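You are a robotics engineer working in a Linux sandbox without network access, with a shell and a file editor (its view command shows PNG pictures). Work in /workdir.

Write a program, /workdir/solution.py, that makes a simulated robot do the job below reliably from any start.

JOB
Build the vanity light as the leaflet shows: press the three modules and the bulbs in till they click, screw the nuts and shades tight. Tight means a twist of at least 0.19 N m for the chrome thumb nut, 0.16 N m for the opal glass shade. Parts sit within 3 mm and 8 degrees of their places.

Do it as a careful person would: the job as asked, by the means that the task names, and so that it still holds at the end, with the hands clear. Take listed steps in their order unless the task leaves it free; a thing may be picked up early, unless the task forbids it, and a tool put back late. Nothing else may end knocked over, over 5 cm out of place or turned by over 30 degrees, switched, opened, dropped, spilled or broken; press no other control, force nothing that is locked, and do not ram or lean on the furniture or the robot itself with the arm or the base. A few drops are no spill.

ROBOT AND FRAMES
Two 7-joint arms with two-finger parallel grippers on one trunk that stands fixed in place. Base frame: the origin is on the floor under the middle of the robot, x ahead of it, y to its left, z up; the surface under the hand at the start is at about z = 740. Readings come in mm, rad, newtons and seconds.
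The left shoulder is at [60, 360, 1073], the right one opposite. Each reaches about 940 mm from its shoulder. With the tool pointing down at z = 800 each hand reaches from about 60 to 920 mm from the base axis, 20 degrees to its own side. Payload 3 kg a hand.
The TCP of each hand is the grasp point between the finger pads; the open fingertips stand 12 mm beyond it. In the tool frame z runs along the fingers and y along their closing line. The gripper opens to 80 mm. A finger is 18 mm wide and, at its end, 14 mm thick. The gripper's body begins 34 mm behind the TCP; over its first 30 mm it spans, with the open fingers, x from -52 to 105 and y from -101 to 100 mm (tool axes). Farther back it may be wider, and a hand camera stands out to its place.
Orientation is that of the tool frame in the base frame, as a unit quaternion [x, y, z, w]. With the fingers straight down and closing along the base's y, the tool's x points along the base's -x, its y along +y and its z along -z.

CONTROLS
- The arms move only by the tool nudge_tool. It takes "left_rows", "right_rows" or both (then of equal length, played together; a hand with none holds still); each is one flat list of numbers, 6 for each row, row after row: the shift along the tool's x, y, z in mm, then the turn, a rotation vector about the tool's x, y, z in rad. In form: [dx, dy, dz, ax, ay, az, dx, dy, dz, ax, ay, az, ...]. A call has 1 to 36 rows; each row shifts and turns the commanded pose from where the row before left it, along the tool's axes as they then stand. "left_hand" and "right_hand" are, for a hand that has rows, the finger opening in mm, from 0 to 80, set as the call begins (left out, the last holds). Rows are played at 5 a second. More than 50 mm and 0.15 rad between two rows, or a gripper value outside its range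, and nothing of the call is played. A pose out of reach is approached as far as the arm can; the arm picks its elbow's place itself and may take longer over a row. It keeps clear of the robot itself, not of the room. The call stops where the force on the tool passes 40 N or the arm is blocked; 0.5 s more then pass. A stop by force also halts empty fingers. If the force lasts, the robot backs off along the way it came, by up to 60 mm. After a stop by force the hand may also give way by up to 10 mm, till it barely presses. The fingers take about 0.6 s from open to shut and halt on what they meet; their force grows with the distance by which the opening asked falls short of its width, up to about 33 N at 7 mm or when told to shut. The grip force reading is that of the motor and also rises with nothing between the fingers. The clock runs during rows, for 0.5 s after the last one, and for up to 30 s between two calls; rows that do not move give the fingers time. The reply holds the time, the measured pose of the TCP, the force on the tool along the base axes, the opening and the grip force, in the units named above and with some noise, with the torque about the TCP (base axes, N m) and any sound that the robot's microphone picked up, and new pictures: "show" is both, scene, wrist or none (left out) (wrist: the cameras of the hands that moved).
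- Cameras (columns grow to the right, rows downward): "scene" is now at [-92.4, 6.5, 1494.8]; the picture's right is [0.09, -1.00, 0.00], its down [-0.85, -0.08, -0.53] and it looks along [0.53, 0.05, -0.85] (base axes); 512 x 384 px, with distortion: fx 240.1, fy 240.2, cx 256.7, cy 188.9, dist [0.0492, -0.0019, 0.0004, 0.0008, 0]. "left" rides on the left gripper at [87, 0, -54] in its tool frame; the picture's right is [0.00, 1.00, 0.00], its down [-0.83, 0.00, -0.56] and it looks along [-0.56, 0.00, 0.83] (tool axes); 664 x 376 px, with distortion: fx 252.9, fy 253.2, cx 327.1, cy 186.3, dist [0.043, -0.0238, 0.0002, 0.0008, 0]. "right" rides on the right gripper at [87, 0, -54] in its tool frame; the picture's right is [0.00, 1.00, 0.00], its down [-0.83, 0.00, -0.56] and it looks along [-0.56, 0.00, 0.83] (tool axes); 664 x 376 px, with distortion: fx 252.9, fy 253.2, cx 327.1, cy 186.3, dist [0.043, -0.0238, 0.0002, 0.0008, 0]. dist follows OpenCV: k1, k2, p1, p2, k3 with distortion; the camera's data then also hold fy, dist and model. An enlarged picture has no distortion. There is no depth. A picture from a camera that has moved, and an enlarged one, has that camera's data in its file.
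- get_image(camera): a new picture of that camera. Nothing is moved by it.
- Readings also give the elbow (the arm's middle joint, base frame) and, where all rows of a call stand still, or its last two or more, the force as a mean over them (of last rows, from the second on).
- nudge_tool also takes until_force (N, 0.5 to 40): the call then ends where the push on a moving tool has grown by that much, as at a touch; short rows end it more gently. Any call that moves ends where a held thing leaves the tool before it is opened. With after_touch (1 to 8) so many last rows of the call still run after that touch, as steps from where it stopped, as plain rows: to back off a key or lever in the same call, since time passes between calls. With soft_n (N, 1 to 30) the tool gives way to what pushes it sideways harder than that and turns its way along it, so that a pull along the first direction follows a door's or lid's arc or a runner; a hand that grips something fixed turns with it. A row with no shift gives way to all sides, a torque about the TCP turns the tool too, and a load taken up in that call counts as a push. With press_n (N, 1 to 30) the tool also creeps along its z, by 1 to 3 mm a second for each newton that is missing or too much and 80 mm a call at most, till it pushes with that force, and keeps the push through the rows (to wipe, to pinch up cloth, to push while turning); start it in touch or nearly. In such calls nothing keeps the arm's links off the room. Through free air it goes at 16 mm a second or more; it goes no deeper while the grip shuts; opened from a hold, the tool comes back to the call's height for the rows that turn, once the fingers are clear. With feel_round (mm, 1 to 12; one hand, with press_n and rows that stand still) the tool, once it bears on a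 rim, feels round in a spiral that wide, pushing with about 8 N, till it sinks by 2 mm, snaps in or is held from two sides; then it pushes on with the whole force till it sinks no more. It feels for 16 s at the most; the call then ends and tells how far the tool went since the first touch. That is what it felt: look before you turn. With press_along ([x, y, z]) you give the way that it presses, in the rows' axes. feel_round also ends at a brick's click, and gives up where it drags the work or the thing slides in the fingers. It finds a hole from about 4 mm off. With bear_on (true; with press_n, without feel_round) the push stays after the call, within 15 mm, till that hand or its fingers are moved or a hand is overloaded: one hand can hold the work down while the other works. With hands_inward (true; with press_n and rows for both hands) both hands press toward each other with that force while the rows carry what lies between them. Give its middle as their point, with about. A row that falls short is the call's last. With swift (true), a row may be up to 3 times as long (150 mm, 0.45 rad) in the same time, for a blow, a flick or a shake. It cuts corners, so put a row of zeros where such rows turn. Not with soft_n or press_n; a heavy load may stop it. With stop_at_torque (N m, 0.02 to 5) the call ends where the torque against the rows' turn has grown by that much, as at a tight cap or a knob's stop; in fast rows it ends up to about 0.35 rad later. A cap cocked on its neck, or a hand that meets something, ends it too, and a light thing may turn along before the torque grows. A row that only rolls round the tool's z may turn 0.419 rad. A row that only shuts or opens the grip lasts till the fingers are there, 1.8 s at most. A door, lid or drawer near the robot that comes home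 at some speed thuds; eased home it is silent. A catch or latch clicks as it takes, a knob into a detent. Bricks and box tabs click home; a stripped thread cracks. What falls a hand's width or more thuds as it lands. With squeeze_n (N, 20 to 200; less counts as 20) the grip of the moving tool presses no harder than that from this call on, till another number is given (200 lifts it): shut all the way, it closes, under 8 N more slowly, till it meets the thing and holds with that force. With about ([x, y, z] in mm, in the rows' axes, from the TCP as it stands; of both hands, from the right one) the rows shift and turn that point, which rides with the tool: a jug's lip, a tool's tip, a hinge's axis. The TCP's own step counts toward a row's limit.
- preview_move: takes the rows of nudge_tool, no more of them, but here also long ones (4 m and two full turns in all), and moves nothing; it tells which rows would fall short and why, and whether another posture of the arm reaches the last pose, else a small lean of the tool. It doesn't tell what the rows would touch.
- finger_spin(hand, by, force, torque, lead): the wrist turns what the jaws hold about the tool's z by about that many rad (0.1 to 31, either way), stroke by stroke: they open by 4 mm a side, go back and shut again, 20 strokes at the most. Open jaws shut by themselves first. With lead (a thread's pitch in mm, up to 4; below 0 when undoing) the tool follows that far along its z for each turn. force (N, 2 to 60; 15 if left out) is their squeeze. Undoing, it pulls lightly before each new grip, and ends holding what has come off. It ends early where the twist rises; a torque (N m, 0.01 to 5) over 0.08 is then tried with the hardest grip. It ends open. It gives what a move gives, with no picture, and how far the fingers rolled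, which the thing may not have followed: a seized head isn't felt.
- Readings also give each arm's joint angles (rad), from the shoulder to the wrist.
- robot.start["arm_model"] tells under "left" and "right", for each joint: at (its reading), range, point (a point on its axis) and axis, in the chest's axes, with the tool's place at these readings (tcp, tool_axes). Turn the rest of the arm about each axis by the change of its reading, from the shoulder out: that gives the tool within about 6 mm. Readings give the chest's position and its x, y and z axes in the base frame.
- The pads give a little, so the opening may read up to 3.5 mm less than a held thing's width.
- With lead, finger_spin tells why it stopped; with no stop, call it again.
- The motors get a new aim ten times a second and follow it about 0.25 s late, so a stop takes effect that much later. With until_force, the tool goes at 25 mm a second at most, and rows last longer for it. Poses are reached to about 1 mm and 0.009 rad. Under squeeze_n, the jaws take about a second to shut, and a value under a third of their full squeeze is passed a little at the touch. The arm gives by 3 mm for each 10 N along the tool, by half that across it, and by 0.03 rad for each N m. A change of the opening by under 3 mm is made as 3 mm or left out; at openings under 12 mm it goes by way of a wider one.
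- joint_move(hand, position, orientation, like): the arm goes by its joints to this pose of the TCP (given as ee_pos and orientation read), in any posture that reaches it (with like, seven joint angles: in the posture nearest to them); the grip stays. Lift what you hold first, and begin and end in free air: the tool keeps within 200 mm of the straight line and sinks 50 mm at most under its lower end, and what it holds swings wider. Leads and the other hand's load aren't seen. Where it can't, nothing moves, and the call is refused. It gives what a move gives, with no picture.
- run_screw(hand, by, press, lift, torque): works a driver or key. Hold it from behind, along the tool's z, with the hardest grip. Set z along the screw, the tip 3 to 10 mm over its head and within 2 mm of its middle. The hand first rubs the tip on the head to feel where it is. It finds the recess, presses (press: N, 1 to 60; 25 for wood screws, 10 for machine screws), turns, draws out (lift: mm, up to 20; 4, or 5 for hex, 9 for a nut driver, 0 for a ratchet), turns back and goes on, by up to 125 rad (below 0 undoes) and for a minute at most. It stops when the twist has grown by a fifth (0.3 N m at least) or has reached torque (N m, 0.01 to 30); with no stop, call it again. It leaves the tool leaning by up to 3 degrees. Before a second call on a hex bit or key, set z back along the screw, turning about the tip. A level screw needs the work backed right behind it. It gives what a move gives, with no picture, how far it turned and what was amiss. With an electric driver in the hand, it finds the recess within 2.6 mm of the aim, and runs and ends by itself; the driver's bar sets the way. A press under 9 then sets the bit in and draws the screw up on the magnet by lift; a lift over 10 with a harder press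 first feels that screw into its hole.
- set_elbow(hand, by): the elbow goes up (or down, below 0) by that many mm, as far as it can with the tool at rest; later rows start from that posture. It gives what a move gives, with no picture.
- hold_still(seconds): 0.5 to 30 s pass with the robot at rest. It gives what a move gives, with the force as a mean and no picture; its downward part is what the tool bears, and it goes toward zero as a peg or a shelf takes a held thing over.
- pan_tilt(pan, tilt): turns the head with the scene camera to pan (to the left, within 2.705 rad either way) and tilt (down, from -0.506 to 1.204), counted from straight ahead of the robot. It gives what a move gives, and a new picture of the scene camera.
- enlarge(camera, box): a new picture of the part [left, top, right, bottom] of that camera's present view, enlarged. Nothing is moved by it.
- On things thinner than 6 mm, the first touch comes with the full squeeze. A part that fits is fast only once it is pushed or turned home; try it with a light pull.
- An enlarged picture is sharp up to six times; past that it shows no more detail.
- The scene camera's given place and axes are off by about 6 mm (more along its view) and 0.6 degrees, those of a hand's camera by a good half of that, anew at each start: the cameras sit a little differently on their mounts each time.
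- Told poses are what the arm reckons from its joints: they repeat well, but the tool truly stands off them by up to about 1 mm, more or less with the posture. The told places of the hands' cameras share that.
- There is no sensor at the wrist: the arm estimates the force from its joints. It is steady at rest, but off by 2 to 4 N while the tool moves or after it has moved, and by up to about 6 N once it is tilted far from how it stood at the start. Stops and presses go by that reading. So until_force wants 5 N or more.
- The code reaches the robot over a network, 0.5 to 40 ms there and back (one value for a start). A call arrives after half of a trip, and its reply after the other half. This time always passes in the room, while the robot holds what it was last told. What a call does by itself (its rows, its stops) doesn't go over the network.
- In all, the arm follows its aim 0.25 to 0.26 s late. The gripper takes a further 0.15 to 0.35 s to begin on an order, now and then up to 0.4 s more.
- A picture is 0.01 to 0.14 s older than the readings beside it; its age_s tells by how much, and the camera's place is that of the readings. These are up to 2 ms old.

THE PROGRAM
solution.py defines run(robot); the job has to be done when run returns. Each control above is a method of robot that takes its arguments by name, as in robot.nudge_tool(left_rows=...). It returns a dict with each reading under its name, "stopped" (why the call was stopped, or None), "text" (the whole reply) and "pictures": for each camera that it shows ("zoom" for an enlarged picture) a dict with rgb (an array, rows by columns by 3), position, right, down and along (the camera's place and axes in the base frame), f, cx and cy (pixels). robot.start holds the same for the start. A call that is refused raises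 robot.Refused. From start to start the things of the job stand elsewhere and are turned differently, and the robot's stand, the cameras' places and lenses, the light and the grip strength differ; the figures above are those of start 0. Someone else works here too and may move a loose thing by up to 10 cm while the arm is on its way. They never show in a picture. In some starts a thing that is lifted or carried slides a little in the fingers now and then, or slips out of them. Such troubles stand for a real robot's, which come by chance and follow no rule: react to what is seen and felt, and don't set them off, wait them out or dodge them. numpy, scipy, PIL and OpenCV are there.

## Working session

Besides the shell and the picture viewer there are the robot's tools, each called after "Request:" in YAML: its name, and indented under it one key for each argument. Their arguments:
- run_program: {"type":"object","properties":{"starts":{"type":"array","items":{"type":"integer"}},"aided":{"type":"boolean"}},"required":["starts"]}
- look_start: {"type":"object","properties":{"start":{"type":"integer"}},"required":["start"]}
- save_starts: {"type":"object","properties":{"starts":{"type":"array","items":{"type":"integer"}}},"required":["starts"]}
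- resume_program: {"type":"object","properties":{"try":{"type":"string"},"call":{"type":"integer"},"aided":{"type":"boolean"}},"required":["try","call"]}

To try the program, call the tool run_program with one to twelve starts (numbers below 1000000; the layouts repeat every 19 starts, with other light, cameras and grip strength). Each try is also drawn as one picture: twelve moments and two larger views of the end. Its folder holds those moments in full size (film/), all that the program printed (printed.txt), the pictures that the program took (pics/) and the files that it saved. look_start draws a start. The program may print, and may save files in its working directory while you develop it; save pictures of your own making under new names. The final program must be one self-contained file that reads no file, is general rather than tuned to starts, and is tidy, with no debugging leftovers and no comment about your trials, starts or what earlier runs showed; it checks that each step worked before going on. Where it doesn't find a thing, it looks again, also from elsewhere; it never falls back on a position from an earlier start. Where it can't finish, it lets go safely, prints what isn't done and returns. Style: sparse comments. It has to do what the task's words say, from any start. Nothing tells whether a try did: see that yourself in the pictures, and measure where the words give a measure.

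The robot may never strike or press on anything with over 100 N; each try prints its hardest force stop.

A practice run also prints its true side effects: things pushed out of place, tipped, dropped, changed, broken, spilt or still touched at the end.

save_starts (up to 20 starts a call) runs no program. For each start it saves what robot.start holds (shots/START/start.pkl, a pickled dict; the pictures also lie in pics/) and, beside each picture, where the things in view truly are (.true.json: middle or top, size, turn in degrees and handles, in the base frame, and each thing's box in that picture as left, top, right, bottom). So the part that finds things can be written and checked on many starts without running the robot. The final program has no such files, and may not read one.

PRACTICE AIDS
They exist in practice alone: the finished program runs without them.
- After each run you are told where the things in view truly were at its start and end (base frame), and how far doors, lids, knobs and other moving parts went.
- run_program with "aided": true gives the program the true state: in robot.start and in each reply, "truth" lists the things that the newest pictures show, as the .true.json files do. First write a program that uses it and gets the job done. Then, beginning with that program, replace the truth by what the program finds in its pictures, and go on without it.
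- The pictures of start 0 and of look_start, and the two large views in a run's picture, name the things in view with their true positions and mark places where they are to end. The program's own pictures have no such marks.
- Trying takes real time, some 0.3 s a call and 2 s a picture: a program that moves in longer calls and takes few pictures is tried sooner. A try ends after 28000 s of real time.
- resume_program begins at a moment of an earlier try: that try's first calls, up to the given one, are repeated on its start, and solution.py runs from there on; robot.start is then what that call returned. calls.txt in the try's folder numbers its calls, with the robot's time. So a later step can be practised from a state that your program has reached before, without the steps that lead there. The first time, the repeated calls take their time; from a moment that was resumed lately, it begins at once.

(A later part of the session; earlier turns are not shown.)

```bash
cd /workdir/dev; cat p4_cell.py
```

```text
# ---------------------------------------------------------------- looking, picking, putting down

STATIONS = {"left": ((600, 320, -10, 100), (320, 320, -20, 45)),
            "right": ((320, -370, -20, 45), (600, -370, -10, 100), (600, -10, -10, 100), (320, -10, -20, 45))}
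FROM_ABOVE = ((0, -18), (0.3, -5), (0.6, 10))
FROM_ASIDE = ((0.7, 0), (0.8, 15))
GRIP_OVER_TOP = {"cover": -1, "nut": -0.5, "ring": FINGERTIP - WALL_DEPTH, "bulb": -2.5, "shade": -10}
ANY_TURN = range(0, 360, 15)
LOW_WAYS = [(24, TABLE + height) for height in (50, 95, 140)]  # margin, floor
HIGH_WAYS = [(margin, TABLE + height) for margin in (24, 10, 2) for height in (170, 240, 310)]


@dataclass
class Plan:
    """A grip, and where the part is put down again if it first has to be moved or turned over."""
    arm: Arm
    grip: Pose
    width: float
    opening: float
    room: float
    worth: float
    place: Pose = None
    after: Thing = None


class Cell:
    """Both arms and what they know of the table."""

    def __init__(self, robot):
        self.arms = Arm(robot, "left"), Arm(robot, "right")
        self.bench = Bench()
        self.surveys, self.missed = 0, []
        self.carried, self.reference = None, None

    def other(self, arm):
        return self.arms[arm is self.arms[0]]

    @staticmethod
    def routes(arm, start, end, free):
        """Ways by the joints from one posture to another on which the tool's every pose is free."""
        def between(postures, step):
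            return [a + (b - a) * t for a, b in zip(postures, postures[1:])
                    for t in np.linspace(0, 1, int(np.abs(b - a)[:6].max() / step + abs(b - a)[6] / step / 6) + 2)[1:]]

        def drawn_in(angles):
            pose = arm.as_pose(*arm.tool_at(angles))
            near = arm.shoulder + 400 * heading(bearing(pose.pos - arm.shoulder))
            return arm.posture(replace(pose, pos=at_height(near, pose.pos[2] + 30)))[0]

        first, last = drawn_in(start), drawn_in(end)
        for vias in ([], [(first + last) / 2], [first, last]):
            if all(free(*arm.tool_at(angles)) for angles in between([start, *vias, end], 0.04)):
                yield between([start, *vias, end], 1.3)

    def travel(self, arm, targets, opening=None, alone=True):
        """Rises, swings across and comes down to the first of the targets to which there is a way.

        A load is carried as low as the things on the table allow.
        """
        def lifted(pose):
            return pose.raised(max(floor - pose.world(hand)[:, 2].min(), 0))

        def free(pos, axes):
            points = hand @ axes.T + pos
            return points[:, 2].min() > min(floor - 30, TABLE + 130) and relief.clearance(points, margin) > margin

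        if alone:
            self.park(self.other(arm))
        targets = [target for target in islice(targets, 6) if arm.ease(target) > -3]
        hand, relief = hand_points(max(arm.gap, opening or 0), arm.load), self.bench.relief()
        for (margin, floor), target in product(LOW_WAYS * bool(arm.load) + HIGH_WAYS, targets):
            end, ease = arm.posture(lifted(target))
            if ease < -3 or not free(*arm.tool_at(end)):
                continue
            if lifted(arm.pose).pos[2] > arm.pose.pos[2] + 5 and arm.move(lifted(arm.pose), step=25):
                raise Trouble(f"the {arm.name} hand met something as it rose")
            if any(map(arm.swing, self.routes(arm, np.array(arm.read("joint angles")), end, free))):
                arm.go(target, step=25, opening=opening)
                return target
        raise NoWay(f"the {arm.name} arm has no way to its goal")

    def park(self, arm):
        if math.dist(arm.pose.pos, arm.home.pos) > 30:
            self.travel(arm, [arm.home], alone=False)

    def roomy(self, arm, poses):
        """Those of the poses that the arm reaches with room to spare, in their order."""
        relief, hand = self.bench.relief(), hand_points(arm.gap, arm.load)
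        return (pose for pose in poses if arm.ease(pose) > 8 and relief.clearance(pose.world(hand), 16) > 5)

    def look(self, arm, point, height, zoom, yaw, spread=180, leans=FROM_ABOVE):
        options = []
        for (back, tilt), turned, higher in product(leans, range(-spread, spread + 1, 30), (0, 70, 150)):
            eye = point + (height + higher) * (UP - back * heading(yaw + turned))
            options.append((400 * back + 2 * higher + 0.5 * abs(turned),
                            Pose(eye, yaw + turned, tilt).by_point(CAMERA)))
        options.sort(key=lambda entry: entry[0])
        self.travel(arm, self.roomy(arm, [pose for _, pose in options]))
        return arm.snap(point, zoom * math.dist(arm.pose.world(CAMERA), point) / height)

    def overview(self):
        """Pictures of the whole table, each time from slightly different places."""
        shift = ((0, 0), (-40, 60), (30, -60))[self.surveys % 3]
        self.surveys += 1
        views = []
        for arm in self.arms:
            for x, y, tilt, ahead in STATIONS[arm.name]:
                eye = np.array([x + shift[0], y + shift[1], 1140.0])
                self.travel(arm, [Pose(eye, 0, tilt).by_point(CAMERA)], 80)
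                views.append((arm, arm.snap(at_height(eye + (ahead, 0, 0), TABLE), 1.4)))
        return views

    def find_lamp(self, views):
        bench = self.bench
        seen = [thing for view in views for thing in detect(view, "lamp" if bench.covered else "base")]
        if bench.lamp:
            seen = [thing for thing in seen if span(thing.pos, bench.lamp.pos) < 130]
        if not seen:
            raise Trouble("the lamp's base is not in sight")
        thing = max(seen, key=lambda thing: thing.score)
        yaw = bench.lamp.yaw + wrap(thing.yaw - bench.lamp.yaw, 180) if bench.lamp else thing.yaw
        bench.lamp = Thing(FORMS["base"][0], at_height(thing.pos, TABLE + 3), yaw)

    def calibrate(self, arm):
        lamp = self.bench.lamp
        views = []
        for turned, z in ((0, 930), (0, 840), (170, 840), (170, 930)):
            pose = Pose(lamp.point(0, z), wrap(lamp.yaw - 90, 180) - arm.side * turned)
            nearer = [replace(pose, pos=pose.pos + (0, arm.side * by, 0)) for by in (0, 50, 100)]
            self.travel(arm, [p for p in nearer if arm.ease(p) > 0])
            views.append(arm.snap(lamp.point(0, SOCKET_TOP), 1.3))
        arm.mount, lamp = calibrate(views, lamp)
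        self.bench.lamp = max(lamp, replace(lamp, yaw=wrap(lamp.yaw + 180)), key=partial(red_frame, views))
        arm.calibrated = True

    def survey(self):
        """Finds the lamp and the loose parts, and maps the table."""
        sights = self.overview()
        views = [view for _, view in sights]
        if self.bench.lamp_astray:
            self.find_lamp(views)
        for arm in reversed(self.arms):
            if not arm.calibrated:
                self.calibrate(arm)
        for arm, view in sights:
            view.remount(arm.mount)
        self.bench.things = []
        self.bench.chart(views)
        self.bench.list_things(views)
        self.bench.chart(views)
        self.bench.stale = self.bench.lamp_astray = False

    def measure_lamp(self, arm, along):
        """Corrects the lamp's place by the socket tops, as this arm sees them, and keeps a picture of it."""
        bench, lamp = self.bench, self.bench.lamp
        for first, reach in ((0.6 * along, 9), (0.3 * along, 30)):
            poses = [Pose(lamp.point(u, z) + 35 * heading(lamp.yaw + turned), lamp.yaw + turned)
                     for u in (first, first + 70 * arm.side, first + 140 * arm.side)
                     for turned in (-90, 90) for z in (930, 970)]
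            pose = self.travel(arm, self.roomy(arm, poses), 80)
            close, wide = arm.snap(lamp.point(first, SOCKET_TOP), 1.3), arm.snap(lamp.pos, 1)
            for view in (close, wide):
                found = find_sockets(view, lamp, bench.open_sockets, along, reach)
                if found:
                    bench.lamp, self.reference = found, (arm, pose, wide, found)
                    return
        bench.stale = bench.lamp_astray = True
        raise Trouble("the sockets are not where they were")

    def sight(self, arm, kind, point, yaw):
        """Measures the part at a point from close by; looks around if it has gone."""
        height, zoom, radius = (300, 1.0, 120) if kind == "cover" else (190, 2.0, 45)
        for toward, leans in ((yaw, FROM_ABOVE), (yaw, FROM_ABOVE), (yaw if kind == "cover" else 0, FROM_ABOVE[1:])):
            view = self.look(arm, point, height, zoom, toward, leans=leans)
            thing = self.bench.note(view, kind, point, radius)
            self.bench.refresh(view, point, 130)
            if thing and span(thing.pos, point) < 25:
                return self.read_label(arm, thing, view) if kind in MODULES else thing
            if not thing:
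                view = self.look(arm, point, 380, 1.3, 0, leans=leans)
                thing = self.bench.note(view, kind, point, 170)
                self.bench.refresh(view, point, 170)
            if thing:
                point = thing.pos
            elif not any(span(point, blotch) < 40 for blotch in self.bench.blotches()):
                break
        return None

    def read_label(self, arm, thing, view):
        """Finds a module's printed face. One that does not lie flat gets a yaw with that face on its left."""
        length, width, height = np.array(thing.form.size) / 2
        across = heading(thing.yaw) * length
        if thing.form.rest == "flat":
            thing.face_up = print_on(view, thing.pos + UP * height, across, heading(thing.yaw + 90) * width) > 0.22
            return thing
        if abs(wrap(thing.yaw - 90 - bearing(thing.pos - arm.shoulder) + 45 * arm.side)) > 90:
            thing.yaw += 180
        view = self.look(arm, thing.pos, 140, 4, thing.yaw - 90, 30, FROM_ASIDE)
        if print_on(view, thing.pos + heading(thing.yaw + 90) * width, across, UP * height) < 0.4:
            thing.yaw += 180
        return thing

    def grips(self, thing, relief, arms, turns, tilts=(0,), ahead=0.0, z=None, spares=(16, 9)):
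        """The grips on a thing that are in reach and have room. A ring is taken by its wall, to keep it round."""
        by_wall = thing.kind == "ring" and z is None
        if z is None:
            lying_shade = thing.kind == "shade" and thing.form.rest == "side"
            z = max(thing.top + GRIP_OVER_TOP.get(thing.kind, 4) - 10 * lying_shade, TABLE + 14)
        if by_wall:
            spares, tilts = (8,), [tilt for tilt in tilts if abs(tilt) < 20]
        for arm, turned, tilt, higher in product(arms, turns, tilts, (0,) if by_wall else (0, 3.8)):
            yaw, skew = thing.yaw + turned, abs(wrap(turned, 90)) if thing.form.period else 0
            width = RING_WALL if by_wall else thing.form.size[0 if abs(wrap(turned, 180)) > 45 else 1]
            place = thing.pos + ahead * heading(yaw) + by_wall * WALL_RADIUS * heading(yaw + 90)
            grip = Pose(at_height(place, z + higher), yaw, tilt)
            ease = min(arm.ease(grip), 40)
            for spare in spares if ease > 3 else ():
                opening = (width + 18 * heading(skew)[1]) / heading(skew)[0] + spare
                room = opening <= 80 and relief.room(grip.world(hand_points(opening)))
                if room:
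                    worth = min(room, 12) + 0.4 * spare + ease / 5 - 2.5 * higher - abs(tilt - tilts[0]) / 2
                    worth -= span(arm.shoulder, grip.pos) / 80 + abs(wrap(yaw)) / 100 + skew / 4 + width / 8
                    worth -= 10 * sum(p.arm is arm and span(p.grip.pos, grip.pos) < 15
                                      and abs(wrap(p.grip.yaw - yaw)) < 25 for p in self.missed)
                    yield Plan(arm, grip, width, opening, room, worth)

    def offers(self, thing, relief, wanted):
        """Grips by which a thing can be fitted, or else be turned the right way up."""
        if thing.kind == "shade" and thing.form.rest == "side":
            return self.grips(thing, relief, self.arms, (0,), (20, 10), -22)
        if thing.kind in MODULES and not (thing.form.rest == "flat" and thing.face_up):
            return self.grips(thing, relief, self.arms, (-90,), (25, 18), -3, max(thing.pos[2] + 5, TABLE + 16.5))
        return wanted(thing, relief)

    def places(self, arm, load, grip, tilt, opening, relief):
        """Poses in which a load stands on a free part of the table."""
        hand = hand_points(opening, load)
        turns = sorted(range(-180, 180, 30), key=abs)
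        for place, turned in product(self.bench.free_places(relief, load.thing)[:200], turns):
            pose = Pose(place, grip.yaw + turned, tilt).by_point(load.offset)
            pose = pose.raised(TABLE - pose.world(load.points)[:, 2].min())
            if (relief.room(pose.raised(4).world(hand)) >= 16 and self.bench.bears(pose.world(load.points))
                    and arm.ease(pose) > 25):
                yield pose

    def choose(self, thing, wanted, looker):
        """The best next move for a thing."""
        relief = self.bench.relief(without=thing)

        def best(plans):
            return sorted(plans, key=lambda plan: -plan.worth - 6 * (plan.arm is looker))[:6]

        def put_down(plan, tilt, form):
            load = Load.taken(thing, plan.grip)
            for place in self.places(plan.arm, load, plan.grip, tilt, plan.opening, relief):
                after = Thing(form, at_height(place.world(load.offset), TABLE + form.size[2] / 2),
                              thing.yaw + place.yaw - plan.grip.yaw, face_up=thing.face_up or tilt != plan.grip.tilt)
                if any(p.room >= 10 and p.arm.ease(p.grip) > 25 for p in self.offers(after, relief, wanted)):
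                    return replace(plan, place=place, after=after)
            return None

        for plan in best(self.offers(thing, relief, wanted)):
            if not plan.grip.tilt:
                return plan
            tilt = plan.grip.tilt * 0.8 - 86 if thing.kind == "shade" else -49
            plan = put_down(plan, tilt, next(form for form in FORMS[thing.kind] if form.rest == "flat"))
            if plan:
                return plan
        turns = [turned for turned in ANY_TURN if abs(wrap(turned, 90)) < (10 if thing.kind == "cover" else 40)]
        for plan in best(self.grips(thing, relief, self.arms, turns, (0, 15, -15, 30, -30))):
            plan = put_down(plan, plan.grip.tilt, thing.form)
            if plan:
                return plan
        thing.failures += 1
        self.shove(thing, wanted, relief)
        raise Trouble(f"there was no room to grip the {thing.kind}")

    def shove(self, thing, wanted, relief):
        """Pushes a thing with shut fingers to where there is room to grip it."""
        fingers, body, options = hand_points(0), thing.body(), []
        for way, length in product(range(0, 360, 15), (50, 90, 130)):
            step = heading(thing.yaw + way)
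            if any(relief.clearance(body + UP * 6 + step * by, 2) < 0 for by in np.arange(25, length + 1, 12)):
                continue
            behind = at_height(thing.pos - step * (np.max((thing.pos - body) @ step) + 20),
                               TABLE + max(14, thing.form.size[2] / 2 + 6))
            for arm, turned in product(self.arms, range(0, 360, 90)):
                poses = [Pose(behind + step * by, thing.yaw + way + turned) for by in np.linspace(0, length + 8, 5)]
                room = min(relief.room(pose.world(fingers)) for pose in poses)
                if room > 2 and min(arm.ease(poses[0]), arm.ease(poses[-1])) > 10:
                    worth = min(room, 10) - length / 20 - abs(wrap(way, 180)) / 10 - span(arm.shoulder, behind) / 100
                    options.append((worth, arm, poses, replace(thing, pos=thing.pos + step * length)))
        for _, arm, poses, after in sorted(options, key=lambda option: -option[0])[:40]:
            if self.bench.bears(after.body(30)) and any(plan.room > 4 for plan in self.offers(after, relief, wanted)):
                self.travel(arm, [poses[0].at(thing.top + 30)], 0)
                if not arm.creep(poses[0]):
                    arm.creep(poses[-1], 4, 12)
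                    thing.pos = after.pos
                return

    def leads(self, kind, wanted):
        """Where to look for a part, the likeliest first: (arm, point, yaw)."""
        def nearest(point):
            return min(self.arms, key=lambda arm: span(arm.shoulder, point))

        for again in (False, True):
            if again:
                self.survey()
            ranked = []
            for thing in self.bench.of_kind(kind):
                plans = self.offers(thing, self.bench.relief(without=thing), wanted)
                plan = max(plans, key=lambda plan: plan.worth, default=None)
                arm = plan.arm if plan else nearest(thing.pos)
                yaw = thing.yaw + 90 if kind == "cover" else plan.grip.yaw if plan else 0
                worth = 100 * (thing.form.rest == "flat") - 150 * thing.failures - self.bench.gap_to_lamp(thing)
                ranked.append((-worth, (arm, thing.pos, yaw)))
            yield from (lead for _, lead in sorted(ranked, key=lambda entry: entry[0]))
            yield from ((nearest(point), point, 0) for point in self.bench.blotches()[:6])

    def locate(self, kind, wanted):
        for arm, point, yaw in self.leads(kind, wanted):
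            with suppress(NoWay):
                thing = self.sight(arm, kind, point, yaw)
                if thing:
                    plan = self.choose(thing, wanted, arm)
                    if plan.arm is arm:
                        return thing, plan
                    yaw = thing.yaw + 90 if kind == "cover" else plan.grip.yaw
                    thing = self.sight(plan.arm, kind, thing.pos, yaw)
                    if thing:
                        return thing, self.choose(thing, wanted, plan.arm)
        raise Trouble(f"no {kind} is in sight")

    def fetch(self, kind, wanted, along):
        """Picks up a part by one of the wanted grips, after moving it or turning it over if need be.

        The arm that is to fit it first measures the lamp at that place.
        """
        for _ in range(6):
            thing, plan = self.locate(kind, wanted)
            fitter = self.other(plan.arm) if kind == "bulb" and not plan.place else plan.arm
            self.measure_lamp(fitter, 0 if plan.place else along)
            self.pick(thing, plan)
            if not plan.place:
                return plan.arm
            self.put_down(plan.arm, [plan.place], plan.after)
            self.carried = None
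        raise Trouble(f"the {kind} would not lie handily")

    def pick(self, thing, plan):
        arm, grip = plan.arm, plan.grip
        thing.failures += 1
        self.missed.append(plan)
        self.travel(arm, [grip.at(thing.top + 34)], plan.opening)
        view = arm.snap(thing.pos, 2)
        if share_inside(view, thing.form.colour, thing.form.pieces, turn([0, 0, thing.yaw]), thing.pos) < 0.3:
            raise Trouble(f"the {thing.kind} has been moved")
        if arm.creep(grip.raised(8)) or arm.creep(grip, 3):
            raise Trouble(f"the fingers met something on their way to the {thing.kind}")
        load = Load.taken(thing, arm.actual)
        arm.grip(0)
        if abs(arm.gap + 1.2 - plan.width) > 2.6:
            arm.grip(plan.opening)
            raise Trouble(f"the fingers did not close on the {thing.kind}")
        arm.load, self.carried = replace(load, gap=arm.gap), thing.kind
        self.missed.pop()
        self.bench.forget(thing)
        arm.go(grip.raised(25), step=12)

    def put_down(self, arm, places, after):
        place = self.travel(arm, (place.raised(20) for place in places)).raised(-20)
        arm.creep(place.raised(-6), 3)
        middle = arm.actual.world(arm.load.offset)
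        self.let_go(arm, 26 if after.kind == "shade" else 14)
        self.bench.things.append(replace(after, pos=at_height(middle, TABLE + after.form.size[2] / 2)))

    @staticmethod
    def let_go(arm, spare=10):
        arm.load = None
        arm.grip(arm.gap + spare)
        arm.move(arm.pose.raised(40), step=15)

    def put_aside(self, arm):
        load = arm.load
        upright_bulb = load.thing.kind == "bulb" and abs(load.axes[2, 0]) > 0.7
        tilt = -50 if upright_bulb else math.degrees(math.atan2(load.axes[0, 2], -load.axes[2, 2]))
        self.put_down(arm, self.places(arm, load, arm.pose, tilt, arm.gap + 14, self.bench.relief()), load.thing)

    def stray(self, kind):
        """A part that lies on the lamp or against it and did not when the lamp was last measured; or None."""
        bench, (arm, pose, before, then) = self.bench, self.reference
        self.travel(arm, [pose], 80)
        view = arm.snap(bench.lamp.pos, 1)
        bench.lamp = find_sockets(view, bench.lamp, bench.open_sockets, 0, 14) or bench.lamp
        level = COVER_TOP if bench.covered else TABLE + 13
        changed = changes(before, then, view, bench.lamp, level)
        return (find_stray(view, changed, kind, level, partial(bench.lamp.covers, margin=-3))
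                or find_stray(view, changed, kind, TABLE, partial(bench.lamp.covers, margin=25)))

    def take_away(self, thing):
        """Moves a part whose place is only roughly known to a free part of the table. Tells whether it tried."""
        turns = [turned for turned in ANY_TURN if not thing.form.period or abs(wrap(turned, 180)) < 20]
        z, relief = max(thing.top - thing.form.size[2] + 14.5, thing.top - 18), self.bench.relief()
        for ahead, higher in ((0, 0), (7, 8)):
            plans = list(self.grips(thing, relief, self.arms, turns, ahead=ahead, z=z + higher, spares=(30, 20, 10)))
            if plans:
                break
        else:
            return False
        plan = max(plans, key=lambda plan: plan.worth)
        arm = plan.arm
        self.missed.append(plan)
        self.travel(arm, [plan.grip.at(thing.top + 45)], plan.opening)
        if arm.creep(plan.grip, 3):
            arm.move(arm.pose.raised(2))
        load = Load.taken(thing, arm.actual)
        arm.grip(34 if thing.kind == "ring" else 0)
        arm.move(arm.pose.raised(6), step=2, rest=3)
        if arm.gap < 5 or arm.read("force")[2] < -9:
            self.let_go(arm, plan.opening - arm.gap)
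        else:
            arm.load = load
            arm.go(arm.pose.raised(65 if thing.kind == "shade" else 30), step=10)
            self.put_aside(arm)
        return True
```

```bash
cd /workdir/dev; cat p5_job.py; cat build.py
```

```text
# ---------------------------------------------------------------- the job

RING_TOP = COVER_TOP + 8
BULB_TOP = SOCKET_TOP + 46
THREADS = {"nut": (1.0, 6, 0.19), "shade": (2.0, 3, 0.16)}  # pitch, turns, twist in N m


class Job(Cell):
    def __init__(self, robot):
        super().__init__(robot)
        self.sealed = set()

    def arms_for(self, along, z):
        point = self.bench.lamp.point(along, z)
        return [arm for arm in self.arms if arm.ease(Pose(point, bearing(point - arm.shoulder))) > 10]

    def line_up(self, arm, along, z, turns, first_contact, clear=SOCKET_TOP + 14):
        """Lowers the held part onto its seat till it touches. Returns the pose in which it would sit home."""
        lamp = self.bench.lamp
        seats = [Pose(lamp.point(along, z), lamp.yaw + turned).by_point(arm.load.offset) for turned in turns]
        seats.sort(key=lambda seat: abs(wrap(seat.yaw - arm.pose.yaw)) - 6 * min(arm.ease(seat), 40))
        above = clear - z + np.ptp(arm.load.points[:, 2]) / 2
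        seat = self.travel(arm, [seat.raised(above) for seat in seats]).raised(-above)
        arm.sounds.clear()
        for height, step in ((first_contact + 10, 5), (first_contact + 6, 2), (first_contact + 3, 2), (-4, 2)):
            if seat.pos[2] + height < arm.pose.pos[2] and arm.creep(seat.raised(height), step):
                break
        return seat

    @staticmethod
    def shortfall(arm, seat):
        return arm.actual.pos[2] - seat.pos[2]

    def feel_into(self, arm, seat, slack):
        """Makes sure that the held part has entered its seat to within slack of home."""
        for radius in (3, 5):
            if self.shortfall(arm, seat) > slack and not arm.clicked:
                arm.feel(radius, 10)
        return self.shortfall(arm, seat) <= slack

    def click_in(self, arm, seat, slack):
        self.feel_into(arm, seat, slack)
        if not (arm.clicked or arm.press()):
            arm.feel(4, 10)
            if not (arm.clicked or arm.press()):
                raise Trouble(f"the {arm.load.thing.kind} did not click")
        self.let_go(arm)

    def probe(self, arm, point, opening):
        """The height at which the fingertips meet something when they come down on a point."""
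        pose = Pose(point + UP * FINGERTIP, arm.pose.yaw)
        arm.go(pose.at(max(arm.pose.pos[2], pose.pos[2] + 36)), opening=opening, rest=3)
        arm.creep(pose.raised(6)) or arm.creep(pose.raised(-10), 2)
        height = arm.actual.pos[2] - FINGERTIP
        arm.go(arm.pose.raised(36), step=15)
        return height

    def screw_tight(self, arm, seat):
        kind = arm.load.thing.kind
        lead, turns, needed = THREADS[kind]
        if not self.feel_into(arm, seat, lead * turns + 4):
            raise Trouble(f"the {kind} did not find its thread")
        to_go, met = 2 * math.pi * turns + 1, 0.0
        while met < needed + 0.09 and to_go > -25:
            angle, resisted = arm.spin(float(np.clip(to_go, 3, 25)), lead, needed + 0.06)
            to_go -= max(angle, 3)
            z = seat.pos[2] + lead * max(to_go, 0) / (2 * math.pi)
            if not -1 < arm.actual.pos[2] - z < 3:
                arm.go(arm.pose.at(z + 1))
            if resisted or to_go <= 0:
                met = max(met, arm.wring(needed + 0.09))
        arm.go(arm.pose.raised(30), step=15)
        if met < needed + 0.03:
            raise Trouble(f"the {kind} did not come tight")

    def fit_module(self, kind):
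        along, z = MODULE_PLACES[kind], TABLE + 8 + MODULES[kind][2] / 2
        arm = self.fetch(kind, partial(self.grips, arms=self.arms_for(along, z + 14), turns=(0, 180)), along)
        self.click_in(arm, self.line_up(arm, along, z, (0, 180), 5), 2.8)
        self.bench.posts.append((along, MODULES[kind][0] / 2, z + MODULES[kind][2] / 2))

    def fit_cover(self):
        arm = self.fetch("cover", partial(self.grips, arms=self.arms_for(0, COVER_TOP), turns=(0, 180)), 0)
        seat = self.line_up(arm, 0, COVER_TOP - 15, (0, 180), 22)
        if not self.feel_into(arm, seat, 6):
            raise Trouble("the cover did not go over the sockets")
        arm.press(10)
        self.let_go(arm)
        self.bench.covered = True

    def fit_nut(self, along):
        z = COVER_TOP + 8
        arm = self.fetch("nut", partial(self.grips, arms=self.arms_for(along, z + 6), turns=ANY_TURN), along)
        self.screw_tight(arm, self.line_up(arm, along, z, (-90, 90), 15))
        if abs(self.probe(arm, self.bench.lamp.point(along, z + 8), 0) - z - 8) > 2.5:
            raise Trouble("the nut does not sit on the cover")
        self.bench.posts.append((along, 13, z + 8))

    def fit_ring(self, along):
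        if along in self.sealed:
            return
        arm = self.fetch("ring", partial(self.grips, arms=self.arms_for(along, RING_TOP), turns=ANY_TURN), along)
        seat = self.line_up(arm, along, SOCKET_TOP + WALL_DEPTH - 4, (-90, 90), 3)
        if not self.feel_into(arm, seat, 1.4):
            raise Trouble("the ring did not go over the socket")
        self.let_go(arm, 7)
        if not self.seal(arm, along):
            raise Trouble("the ring does not lie on the cover")

    def seal(self, arm, along):
        """Whether a ring lies around a socket. One that hangs askew on its top is toppled off."""
        top = self.bench.lamp.point(along, SOCKET_TOP)
        height = self.probe(arm, top, 0)
        if height < SOCKET_TOP + 3:
            height = self.probe(arm, at_height(top, RING_TOP), 33)
        if abs(height - RING_TOP) < 2.5:
            self.sealed.add(along)
            self.bench.posts.append((along, 22, RING_TOP))
        elif height > SOCKET_TOP + 3:
            way = heading(lean_of(arm.snap(top, 2.5), top))
            start, end = (Pose(top + way * by + UP * (FINGERTIP + 3), arm.pose.yaw) for by in (-38, 15))
            arm.go(start.raised(36), opening=0, rest=3)
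            if not arm.creep(start) and arm.creep(end, 4, 10):
                arm.creep(end.raised(14), 4, 10)
            arm.go(arm.pose.raised(36), step=15)
        return along in self.sealed

    def hand_over(self, giver):
        """Passes a bulb to the other hand, which takes it by its tip. Returns that arm."""
        taker, load, relief = self.other(giver), giver.load, self.bench.relief()
        hand = hand_points(40)
        lamp = self.bench.lamp
        poses = [Pose(at_height(lamp.pos - (back, 0.5 * lamp.pos[1], 0), z), -90 * giver.side, 45)
                 for z in (850, 880, 920) for back in (150, 190, 230)]
        poses = [p for p in poses if all(
            arm.ease(q) > 30 and relief.clearance(q.world(hand), 24) > 10
            for arm, q in ((giver, p), (taker, replace(p, yaw=-p.yaw))))]
        meeting = self.travel(giver, [replace(p, tilt=-35) for p in poses])
        view = giver.snap(giver.actual.world(load.offset + (19, 0, 0)), 3.6, show_load=True)
        offset, pitch, roll, match = measure_bulb(view, giver.actual, load)
        if match < 0.5 or abs(pitch) > 15:
            raise Trouble("the bulb has shifted in the fingers")
        giver.go(replace(meeting, tilt=45))
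        pos, axes = giver.sensed()
        middle, axes = pos + axes @ offset, axes @ turn([0, pitch, 0]) @ turn([roll, 0, 0])
        along, yaw = axes[:, 0], -meeting.yaw
        grip = Pose(middle - along * max(19, offset[0] + 25), yaw,
                    math.degrees(math.atan2(along @ heading(yaw), -along[2])))
        self.travel(taker, [grip.by_point((0, 0, 90))], 34, alone=False)
        if any(taker.creep(grip.by_point((0, 0, back))) for back in (30, 8, 0)):
            taker.go(grip.by_point((0, 0, 90)))
            raise Trouble("the hands met")
        pos, tool = taker.sensed()
        taker.grip(0)
        if abs(taker.gap - 15) > 2.5:
            taker.grip(34)
            taker.go(grip.by_point((0, 0, 90)))
            raise Trouble("the second hand missed the bulb")
        taker.load = Load(load.thing, (middle - pos) @ tool * (1, 0, 1), tool.T @ axes, taker.gap)
        giver.load = None
        giver.grip(34)
        giver.go(giver.pose.by_point((0, 0, 110)), step=25)
        return taker

    def fit_bulb(self, along):
        z = SOCKET_TOP + 19
        givers = [self.other(arm) for arm in self.arms_for(along, z + 19)]
        arm = self.hand_over(self.fetch("bulb", partial(self.grips, arms=givers, turns=(180,), ahead=-8), along))
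        tab = bearing(arm.load.axes[:, 2] * (-1, 1, 1))
        self.click_in(arm, self.line_up(arm, along, z, (-tab, 180 - tab), 9), 4)
        self.bench.posts.append((along, 9, BULB_TOP))

    def fit_shade(self, along):
        z = RING_TOP + 42
        arm = self.fetch("shade", partial(self.grips, arms=self.arms_for(along, z + 33), turns=ANY_TURN), along)
        self.screw_tight(arm, self.line_up(arm, along, z, (-90, 90), 14, clear=BULB_TOP + 12))
        self.bench.posts.append((along, 27, z + 43))
        if abs(self.probe(arm, self.bench.lamp.point(along, z + 42.5), 40) - z - 42.5) > 2.5:
            raise Trouble("the shade does not sit on its ring")
        self.bench.open_sockets.remove(along)

    def steps(self):
        steps = [(kind, partial(self.fit_module, kind)) for kind in MODULES] + [("cover", self.fit_cover)]
        for kind, fit_one, places in (("nut", self.fit_nut, STUDS), ("ring", self.fit_ring, SOCKETS),
                                      ("bulb", self.fit_bulb, SOCKETS), ("shade", self.fit_shade, SOCKETS)):
            steps += [(kind, partial(fit_one, along)) for along in places]
        return steps

    def clear_lamp(self, kind):
        """Deals with a part that has fallen on the lamp or was left loose on it."""
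        for _ in range(6):
            thing, lamp = self.stray(kind), self.bench.lamp
            if not thing or sum(lamp.covers(plan.grip.pos, 25) for plan in self.missed) > 3:
                return
            along = min(STUDS if kind == "nut" else SOCKETS, key=lambda u: span(lamp.point(u, 0), thing.pos))
            seat = lamp.point(along, thing.pos[2])
            if kind == "ring" and span(seat, thing.pos) < 24:
                arm = min(self.arms, key=lambda arm: span(arm.shoulder, seat))
                poses = [Pose(at_height(seat, SOCKET_TOP + 50), lamp.yaw + turned) for turned in (-90, 90)]
                self.travel(arm, self.roomy(arm, poses))
                if self.seal(arm, along):
                    return
                continue
            if kind in THREADS and thing.form.rest == "flat" and span(seat, thing.pos) < 10:
                thing.pos = seat
            if not self.take_away(thing):
                return

    def recover(self):
        """Puts down whatever is held, clears the lamp of what was lost, and looks at the table afresh if need be."""
        for arm in self.arms:
            if arm.load:
                self.put_aside(arm)
                self.carried = None
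        if self.carried:
            self.bench.stale = True
            self.clear_lamp(self.carried)
            self.carried = None
        if self.bench.stale:
            self.survey()

    def attempt(self, step, tries=10):
        for _ in range(tries):
            try:
                self.recover()
                step()
                self.carried, self.missed = None, []
                return True
            except (Trouble, self.arms[0].robot.Refused) as trouble:
                print(f"{trouble}; trying again")
        return False

    def withdraw(self):
        """Sets down what is still held, where it is if need be, and takes both hands out of the way."""
        for arm in self.arms:
            with suppress(Trouble, arm.robot.Refused):
                if arm.load:
                    self.put_aside(arm)
            with suppress(Trouble, arm.robot.Refused):
                if arm.load:
                    arm.creep(arm.pose.at(TABLE + FINGERTIP))
                    self.let_go(arm)
        for arm in self.arms:
            with suppress(Trouble, arm.robot.Refused):
                self.travel(arm, [arm.home], alone=False)

    def build(self):
        steps = self.steps()
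        while steps and self.attempt(steps[0][1]):
            self.bench.wanted[steps.pop(0)[0]] -= 1
        self.withdraw()
        print("not fitted: " + ", ".join(kind for kind, _ in steps) if steps else "the vanity light is built")


def run(robot):
    Job(robot).build()
#!/usr/bin/env python3
"""build.py final | dev [only=a,b] [resume=path] [extra=file]"""
import sys,pickle,base64,os
os.chdir('/workdir/dev')
src=''.join(open(f).read() for f in ('p0_head.py','p1_vision.py','p2_motion.py','p3_bench.py','p4_cell.py','p5_job.py'))
if sys.argv[1]=='dev':
    o=dict(a.split('=') for a in sys.argv[2:])
    src+=open('wrap.py').read()+f"\nONLY={o.get('only','').split(',') if 'only' in o else None}\n"
    src+="RESUME=%r\n"%(base64.b64encode(pickle.load(open(o['resume'],'rb'))).decode() if 'resume' in o else None)
    if 'extra' in o: src+=open(o['extra']).read()
open('/workdir/solution.py','w').write(src); compile(src,'s','exec'); print(len(src.splitlines()),'lines')
```

```bash
cd /workdir/dev; cat ev.py | head -60; python3 ev.py '035' | head -80; cat wrap.py
```

```text
import glob,re,sys
for d in sorted(sum((glob.glob(f'../runs/{p}_start*/log.txt') for p in sys.argv[1:]),[])):
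    out=[];last=None;n=0;tp=0
    for l in open(d):
        m=re.match(r'\[(\d+) t(\d+)\]',l)
        if not m: continue
        t=int(m[2])
        if '] picked' in l: n+=1; tp=t; last=None
        e=re.search(r'inhand (\w+) err \[(.*?)\] tilt (\d+)',l)
        if e:
            v=[float(x) for x in e[2].split()]
            if v[2]<-2.3 and last!=n: out.append(f"{e[1]}{v[2]}@{t-tp}s"); last=n
        if 'slipped' in l and 'PRINT' in l: out.append('OUT:'+l.split()[4]+f"@{t-tp if t-tp<60 else 0}s")
        if 'shifted' in l: out.append('shifted')
        if 'been moved' in l: out.append('mv')
    print(d[8:-8],n,out)
035_start47 22 []
035_start48 23 []
035_start49 22 ['bulb-2.5@41s']
035_start50 22 []
035_start51 23 []
035_start52 19 []
035_start53 26 ['mv']
035_start54 21 []
035_start55 21 []
035_start56 22 ['mv']
035_start57 22 []
035_start65 24 ['OUT:bulb@0s', 'OUT:shade@2s']


# ======== development wrapper
import pickle, time, traceback, os
np.set_printoptions(precision=1, suppress=True, linewidth=200)
NAME={'base':'base','cover':'cover','ring':'ring','module':'dimmer','carrier':'fuse','block':'terminal','nut':'nut','bulb':'bulb','shade':'shade'}
class G: n=0; t=0; truth=[]; views=[]; f=None; job=None; tag=[]
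def log(*a):
    print(f"[{G.n} t{G.t:.0f}]",*a,file=G.f); G.f.flush()
def true(kind,p,far=1e9):
    c=[t for t in G.truth if NAME.get(t['name'].split()[-1])==kind and math.dist(t['centre'],p)<far]
    return min(c,key=lambda t:math.dist(t['centre'],p)) if c else None
class Proxy:
    def __init__(s,r): s._r=r; s.start=r.start; s.Refused=r.Refused
    def __getattr__(s,name):
        def call(**k):
            G.n+=1
            try: r=getattr(s._r,name)(**k)
            except s._r.Refused as e:
                log('  . REFUSED',name,str(e)[:200]); raise
            if 'truth' in r: G.truth=r['truth']['things'] if isinstance(r['truth'],dict) else r['truth']
            if name=='preview_move':
                if 'every row is in reach' not in r['text']: log('  . preview',r['text'][:160].replace('\n',' '))
            elif name=='enlarge': G.pic=r['pictures']['zoom']
            elif 't' in r:
                G.t=r['t']; h=k.get('hand') or ('left' if 'left_rows' in k else 'right')
                o={a:b for a,b in k.items() if not a.endswith('rows') and a!='hand'}
                x={a:b for a,b in r.items() if not a.startswith(('left_','right_','chest','head','stops so','left joints','right joints','stopped in')) and a not in('t','text','pictures','stopped','truth')}
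                log('  .',h[0],name[:6],r[h+'_ee_pos'],'F',r[h+'_force'],'g',r[h+'_finger_gap'],r[h+'_grip_force'],'q',np.array(r[h+'_joint angles']),(o or '') if name!='joint_move' else '',(r['stopped'] or '')[-70:],x or '')
            return r
        return call
def hook(cls,name,after=None,before=None):
    f=getattr(cls,name)
    def g(*a,**k):
        if before: before(*a,**k)
        G.tag.append(name)
        try: r=f(*a,**k)
        finally: G.tag.pop()
        if after: after(r,*a,**k)
        return r
    setattr(cls,name,g)
def d_thing(t):
    if t is None: return 'NONE'
    s=f"{t.kind} {t.form.rest}{'' if t.face_up else ' DOWN'} {t.pos} yaw {t.yaw:.1f} sc {t.score:.2f}"; u=true(t.kind,t.pos,60)
    return s+(f" err {t.pos-u['centre']} {wrap(t.yaw-u['yaw'],180) if t.form.period else 0:.1f}" if u else '')
def d_pose(p): return f"{p.pos} y{p.yaw:.0f} t{p.tilt:.0f}"
def a_snap(v,arm,point,zoom,show_load=False):
    l=arm.load
    G.views.append(dict(n=G.n,pic={k:x for k,x in G.pic.items() if k!='rgb'},mount=arm.mount.copy(),green=arm.green,pose=arm.sensed(),gap=arm.gap,tag=list(G.tag),point=np.array(point),truth=G.truth,hand=arm.name,
        load=l and (l.thing.kind,l.thing.form.rest,l.offset,l.axes),lamp=G.job.bench.lamp and (G.job.bench.lamp.pos,G.job.bench.lamp.yaw),jpg=cv2.imencode('.png',G.pic['rgb'])[1] if 0 else None))
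    inhand(arm)
def inhand(arm):
    l=arm.load
    if l:
        pos,axes=arm.sensed(); u=true(l.thing.kind,pos+axes@l.offset,40)
        if u:
            e=l.offset-(u['centre']-pos)@axes
            log('  inhand',l.thing.kind,'err',e,'tilt',u['tilt'],'yaw',round(wrap(u['yaw']-arm.actual.yaw,180),1),'SLID' if np.abs(e).max()>2.3 else '')
hook(Arm,'snap',a_snap)
hook(Cell,'sight',lambda r,s,arm,*a:log('sight',arm.name,d_thing(r)))
hook(Cell,'choose',lambda p,s,*a:log('plan',p.arm.name,d_pose(p.grip),'open',p.opening,'room',p.room,'ease',round(p.arm.ease(p.grip)),'->',p.place and d_pose(p.place)))
hook(Cell,'pick',lambda r,s,t,p:log('picked',t.kind,'gap',p.arm.gap,p.arm.read('grip_force'),'offset',p.arm.load.offset))
def a_lamp(r,s,*a,**k):
    l=s.bench.lamp; u=true('base',l.pos); log('lamp',l.pos[:2],round(l.yaw,2),'true',u and (u['centre'],u['yaw']))
hook(Cell,'measure_lamp',a_lamp); hook(Cell,'calibrate',lambda r,s,arm:log('mount',arm.name,arm.mount,s.bench.lamp.pos,s.bench.lamp.yaw))
hook(Cell,'survey',lambda r,s:log('survey','; '.join(f"{t.kind[:3]}{t.pos[:2].astype(int)}{t.score:.2f}" for t in s.bench.things)))
hook(Job,'line_up',lambda seat,s,arm,*a,**k:inhand(arm) or log('touch',arm.name,arm.load.thing.kind,'off',arm.actual.pos-seat.pos,'dyaw',round(arm.actual.yaw-seat.yaw,2),'yaw',round(seat.yaw)))
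hook(Arm,'feel',lambda r,arm,*a:log('feel',arm.reply.get(f'the {arm.name} tool went since the first touch'),arm.reply['stopped'],arm.sounds))
hook(Arm,'press',lambda r,arm,*a:log('press',r,arm.actual.pos,arm.sounds))
hook(Arm,'spin',lambda r,arm,*a:log('spin',r,arm.actual.pos,arm.reply['stopped'],arm.reply.get('heard')))
hook(Arm,'wring',lambda r,arm,*a:log('wring',round(r,2),arm.actual.pos,arm.reply.get('heard')))
hook(Job,'probe',lambda r,s,arm,p,o:log('probe',round(r-p[2],1),near_lamp('ring') if o!=40 else ''))
for nm in ('hand_over','read_label','put_down','recover','overview','clear_lamp'): hook(Job if nm in('hand_over','recover','clear_lamp') else Cell,nm)
hook(Cell,'shove',lambda r,s,t,*a:log('PRINT shove',d_thing(t)))
hook(Cell,'take_away',lambda r,s,t:log('PRINT took away',t.kind,[(u['centre'],u['tilt']) for u in G.truth if NAME.get(u['name'].split()[-1])==t.kind]),lambda s,t:log('PRINT take_away',d_thing(t),near_lamp(t.kind)))
def wrapf(name):
    f=globals()[name]
    def g(*a,**k):
        r=f(*a,**k); log(name,*(np.round(x,2) for x in (r if isinstance(r,tuple) else (r,)))); return r
    globals()[name]=g
_lean=lean_of
def lean_of(view,top):
    r=_lean(view,top); u=true('ring',top,30); log('lean',r,u and (round(bearing(np.array(u['centre'])-top))%360,u['tilt'])); return r
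wrapf('print_on'); wrapf('measure_bulb')
def near_lamp(kind):
    lamp=G.job.bench.lamp
    return [(np.round((np.array(u['centre'])-lamp.pos)@turn([0,0,lamp.yaw])).astype(int).tolist(),u['tilt']) for u in G.truth if NAME.get(u['name'].split()[-1])==kind and lamp.covers(np.array(u['centre']),35)]
hook(Cell,'stray',lambda t,s,kind:log('stray',d_thing(t),'| true',near_lamp(kind)))
_attempt=Job.attempt
def attempt(s,step,*a,**k):
    nm=f"{getattr(getattr(step,'func',step),'__name__','')}{getattr(step,'args','')}"
    log('=====',nm,'cpu',round(time.process_time()))
    robots=[a_.robot for a_ in s.arms]
    for a_ in s.arms: a_.robot=None
    try: pickle.dump(s.__dict__ if 0 else dump(s),open(f'state_{G.n}.pkl','wb'))
    except Exception as e: log('nopickle',e)
    for a_,r in zip(s.arms,robots): a_.robot=r
    return _attempt(s,step,*a,**k)
def th2(t): return t and (t.kind,FORMS[t.kind].index(t.form),t.pos,t.yaw,t.score,t.face_up)
def th3(x): return x and Thing(FORMS[x[0]][x[1]],*x[2:])
def dump(s):
    import zlib
    b=dict(s.bench.__dict__); b['lamp']=th2(b['lamp']); b['things']=[th2(t) for t in b['things']]
    return zlib.compress(pickle.dumps(dict(bench=b,arms=[{k:getattr(a,k) for k in('mount','calibrated','green','lens','frame')} for a in s.arms],job={k:v for k,v in s.__dict__.items() if k not in('arms','bench','steps','reference','missed')})))
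Job.attempt=attempt
_print=print
def print(*a,**k):
    if 'file' not in k and G.f: log('PRINT',*a)
    _print(*a,**k)
def run(robot):
    G.f=open('log.txt','w'); p=Proxy(robot)
    try:
        if RESUME:
            import zlib,base64
            st=pickle.loads(zlib.decompress(base64.b64decode(RESUME)))
            p.start=dict(robot.start); p.start['pictures']={h:dict(a['lens'],rgb=np.zeros((*a['frame'][::-1],3))) for h,a in zip(('left','right'),st['arms'])}
            if 'left_ee_pos' not in p.start: p.start.update({k:v for k,v in robot.hold_still(seconds=0.5).items() if k!='pictures'})
        job=G.job=Job(p)
        if RESUME:
            job.bench.__dict__.update(st['bench']); job.bench.lamp_astray=False; job.bench.lamp=th3(job.bench.lamp); job.bench.things=[th3(t) for t in job.bench.things]; job.__dict__.update(st['job']); job.sealed=set(job.sealed)
            for a,d in zip(job.arms,st['arms']): a.__dict__.update(d)
        if 'EXTRA' in globals(): EXTRA(job)
        steps=job.steps(); left=dict(job.bench.wanted); keep=[]
        for k,f in reversed(steps):
            if left[k]>0: keep.insert(0,(k,f)); left[k]-=1
        job.steps=lambda:[(k,f) for k,f in keep if not ONLY or k in ONLY]
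        job.build()
    except Exception:
        log(traceback.format_exc()[-900:]); _print(traceback.format_exc()[-200:])
    finally:
        log('END cpu',round(time.process_time())); pickle.dump(G.views,open('views.pkl','wb'))
```

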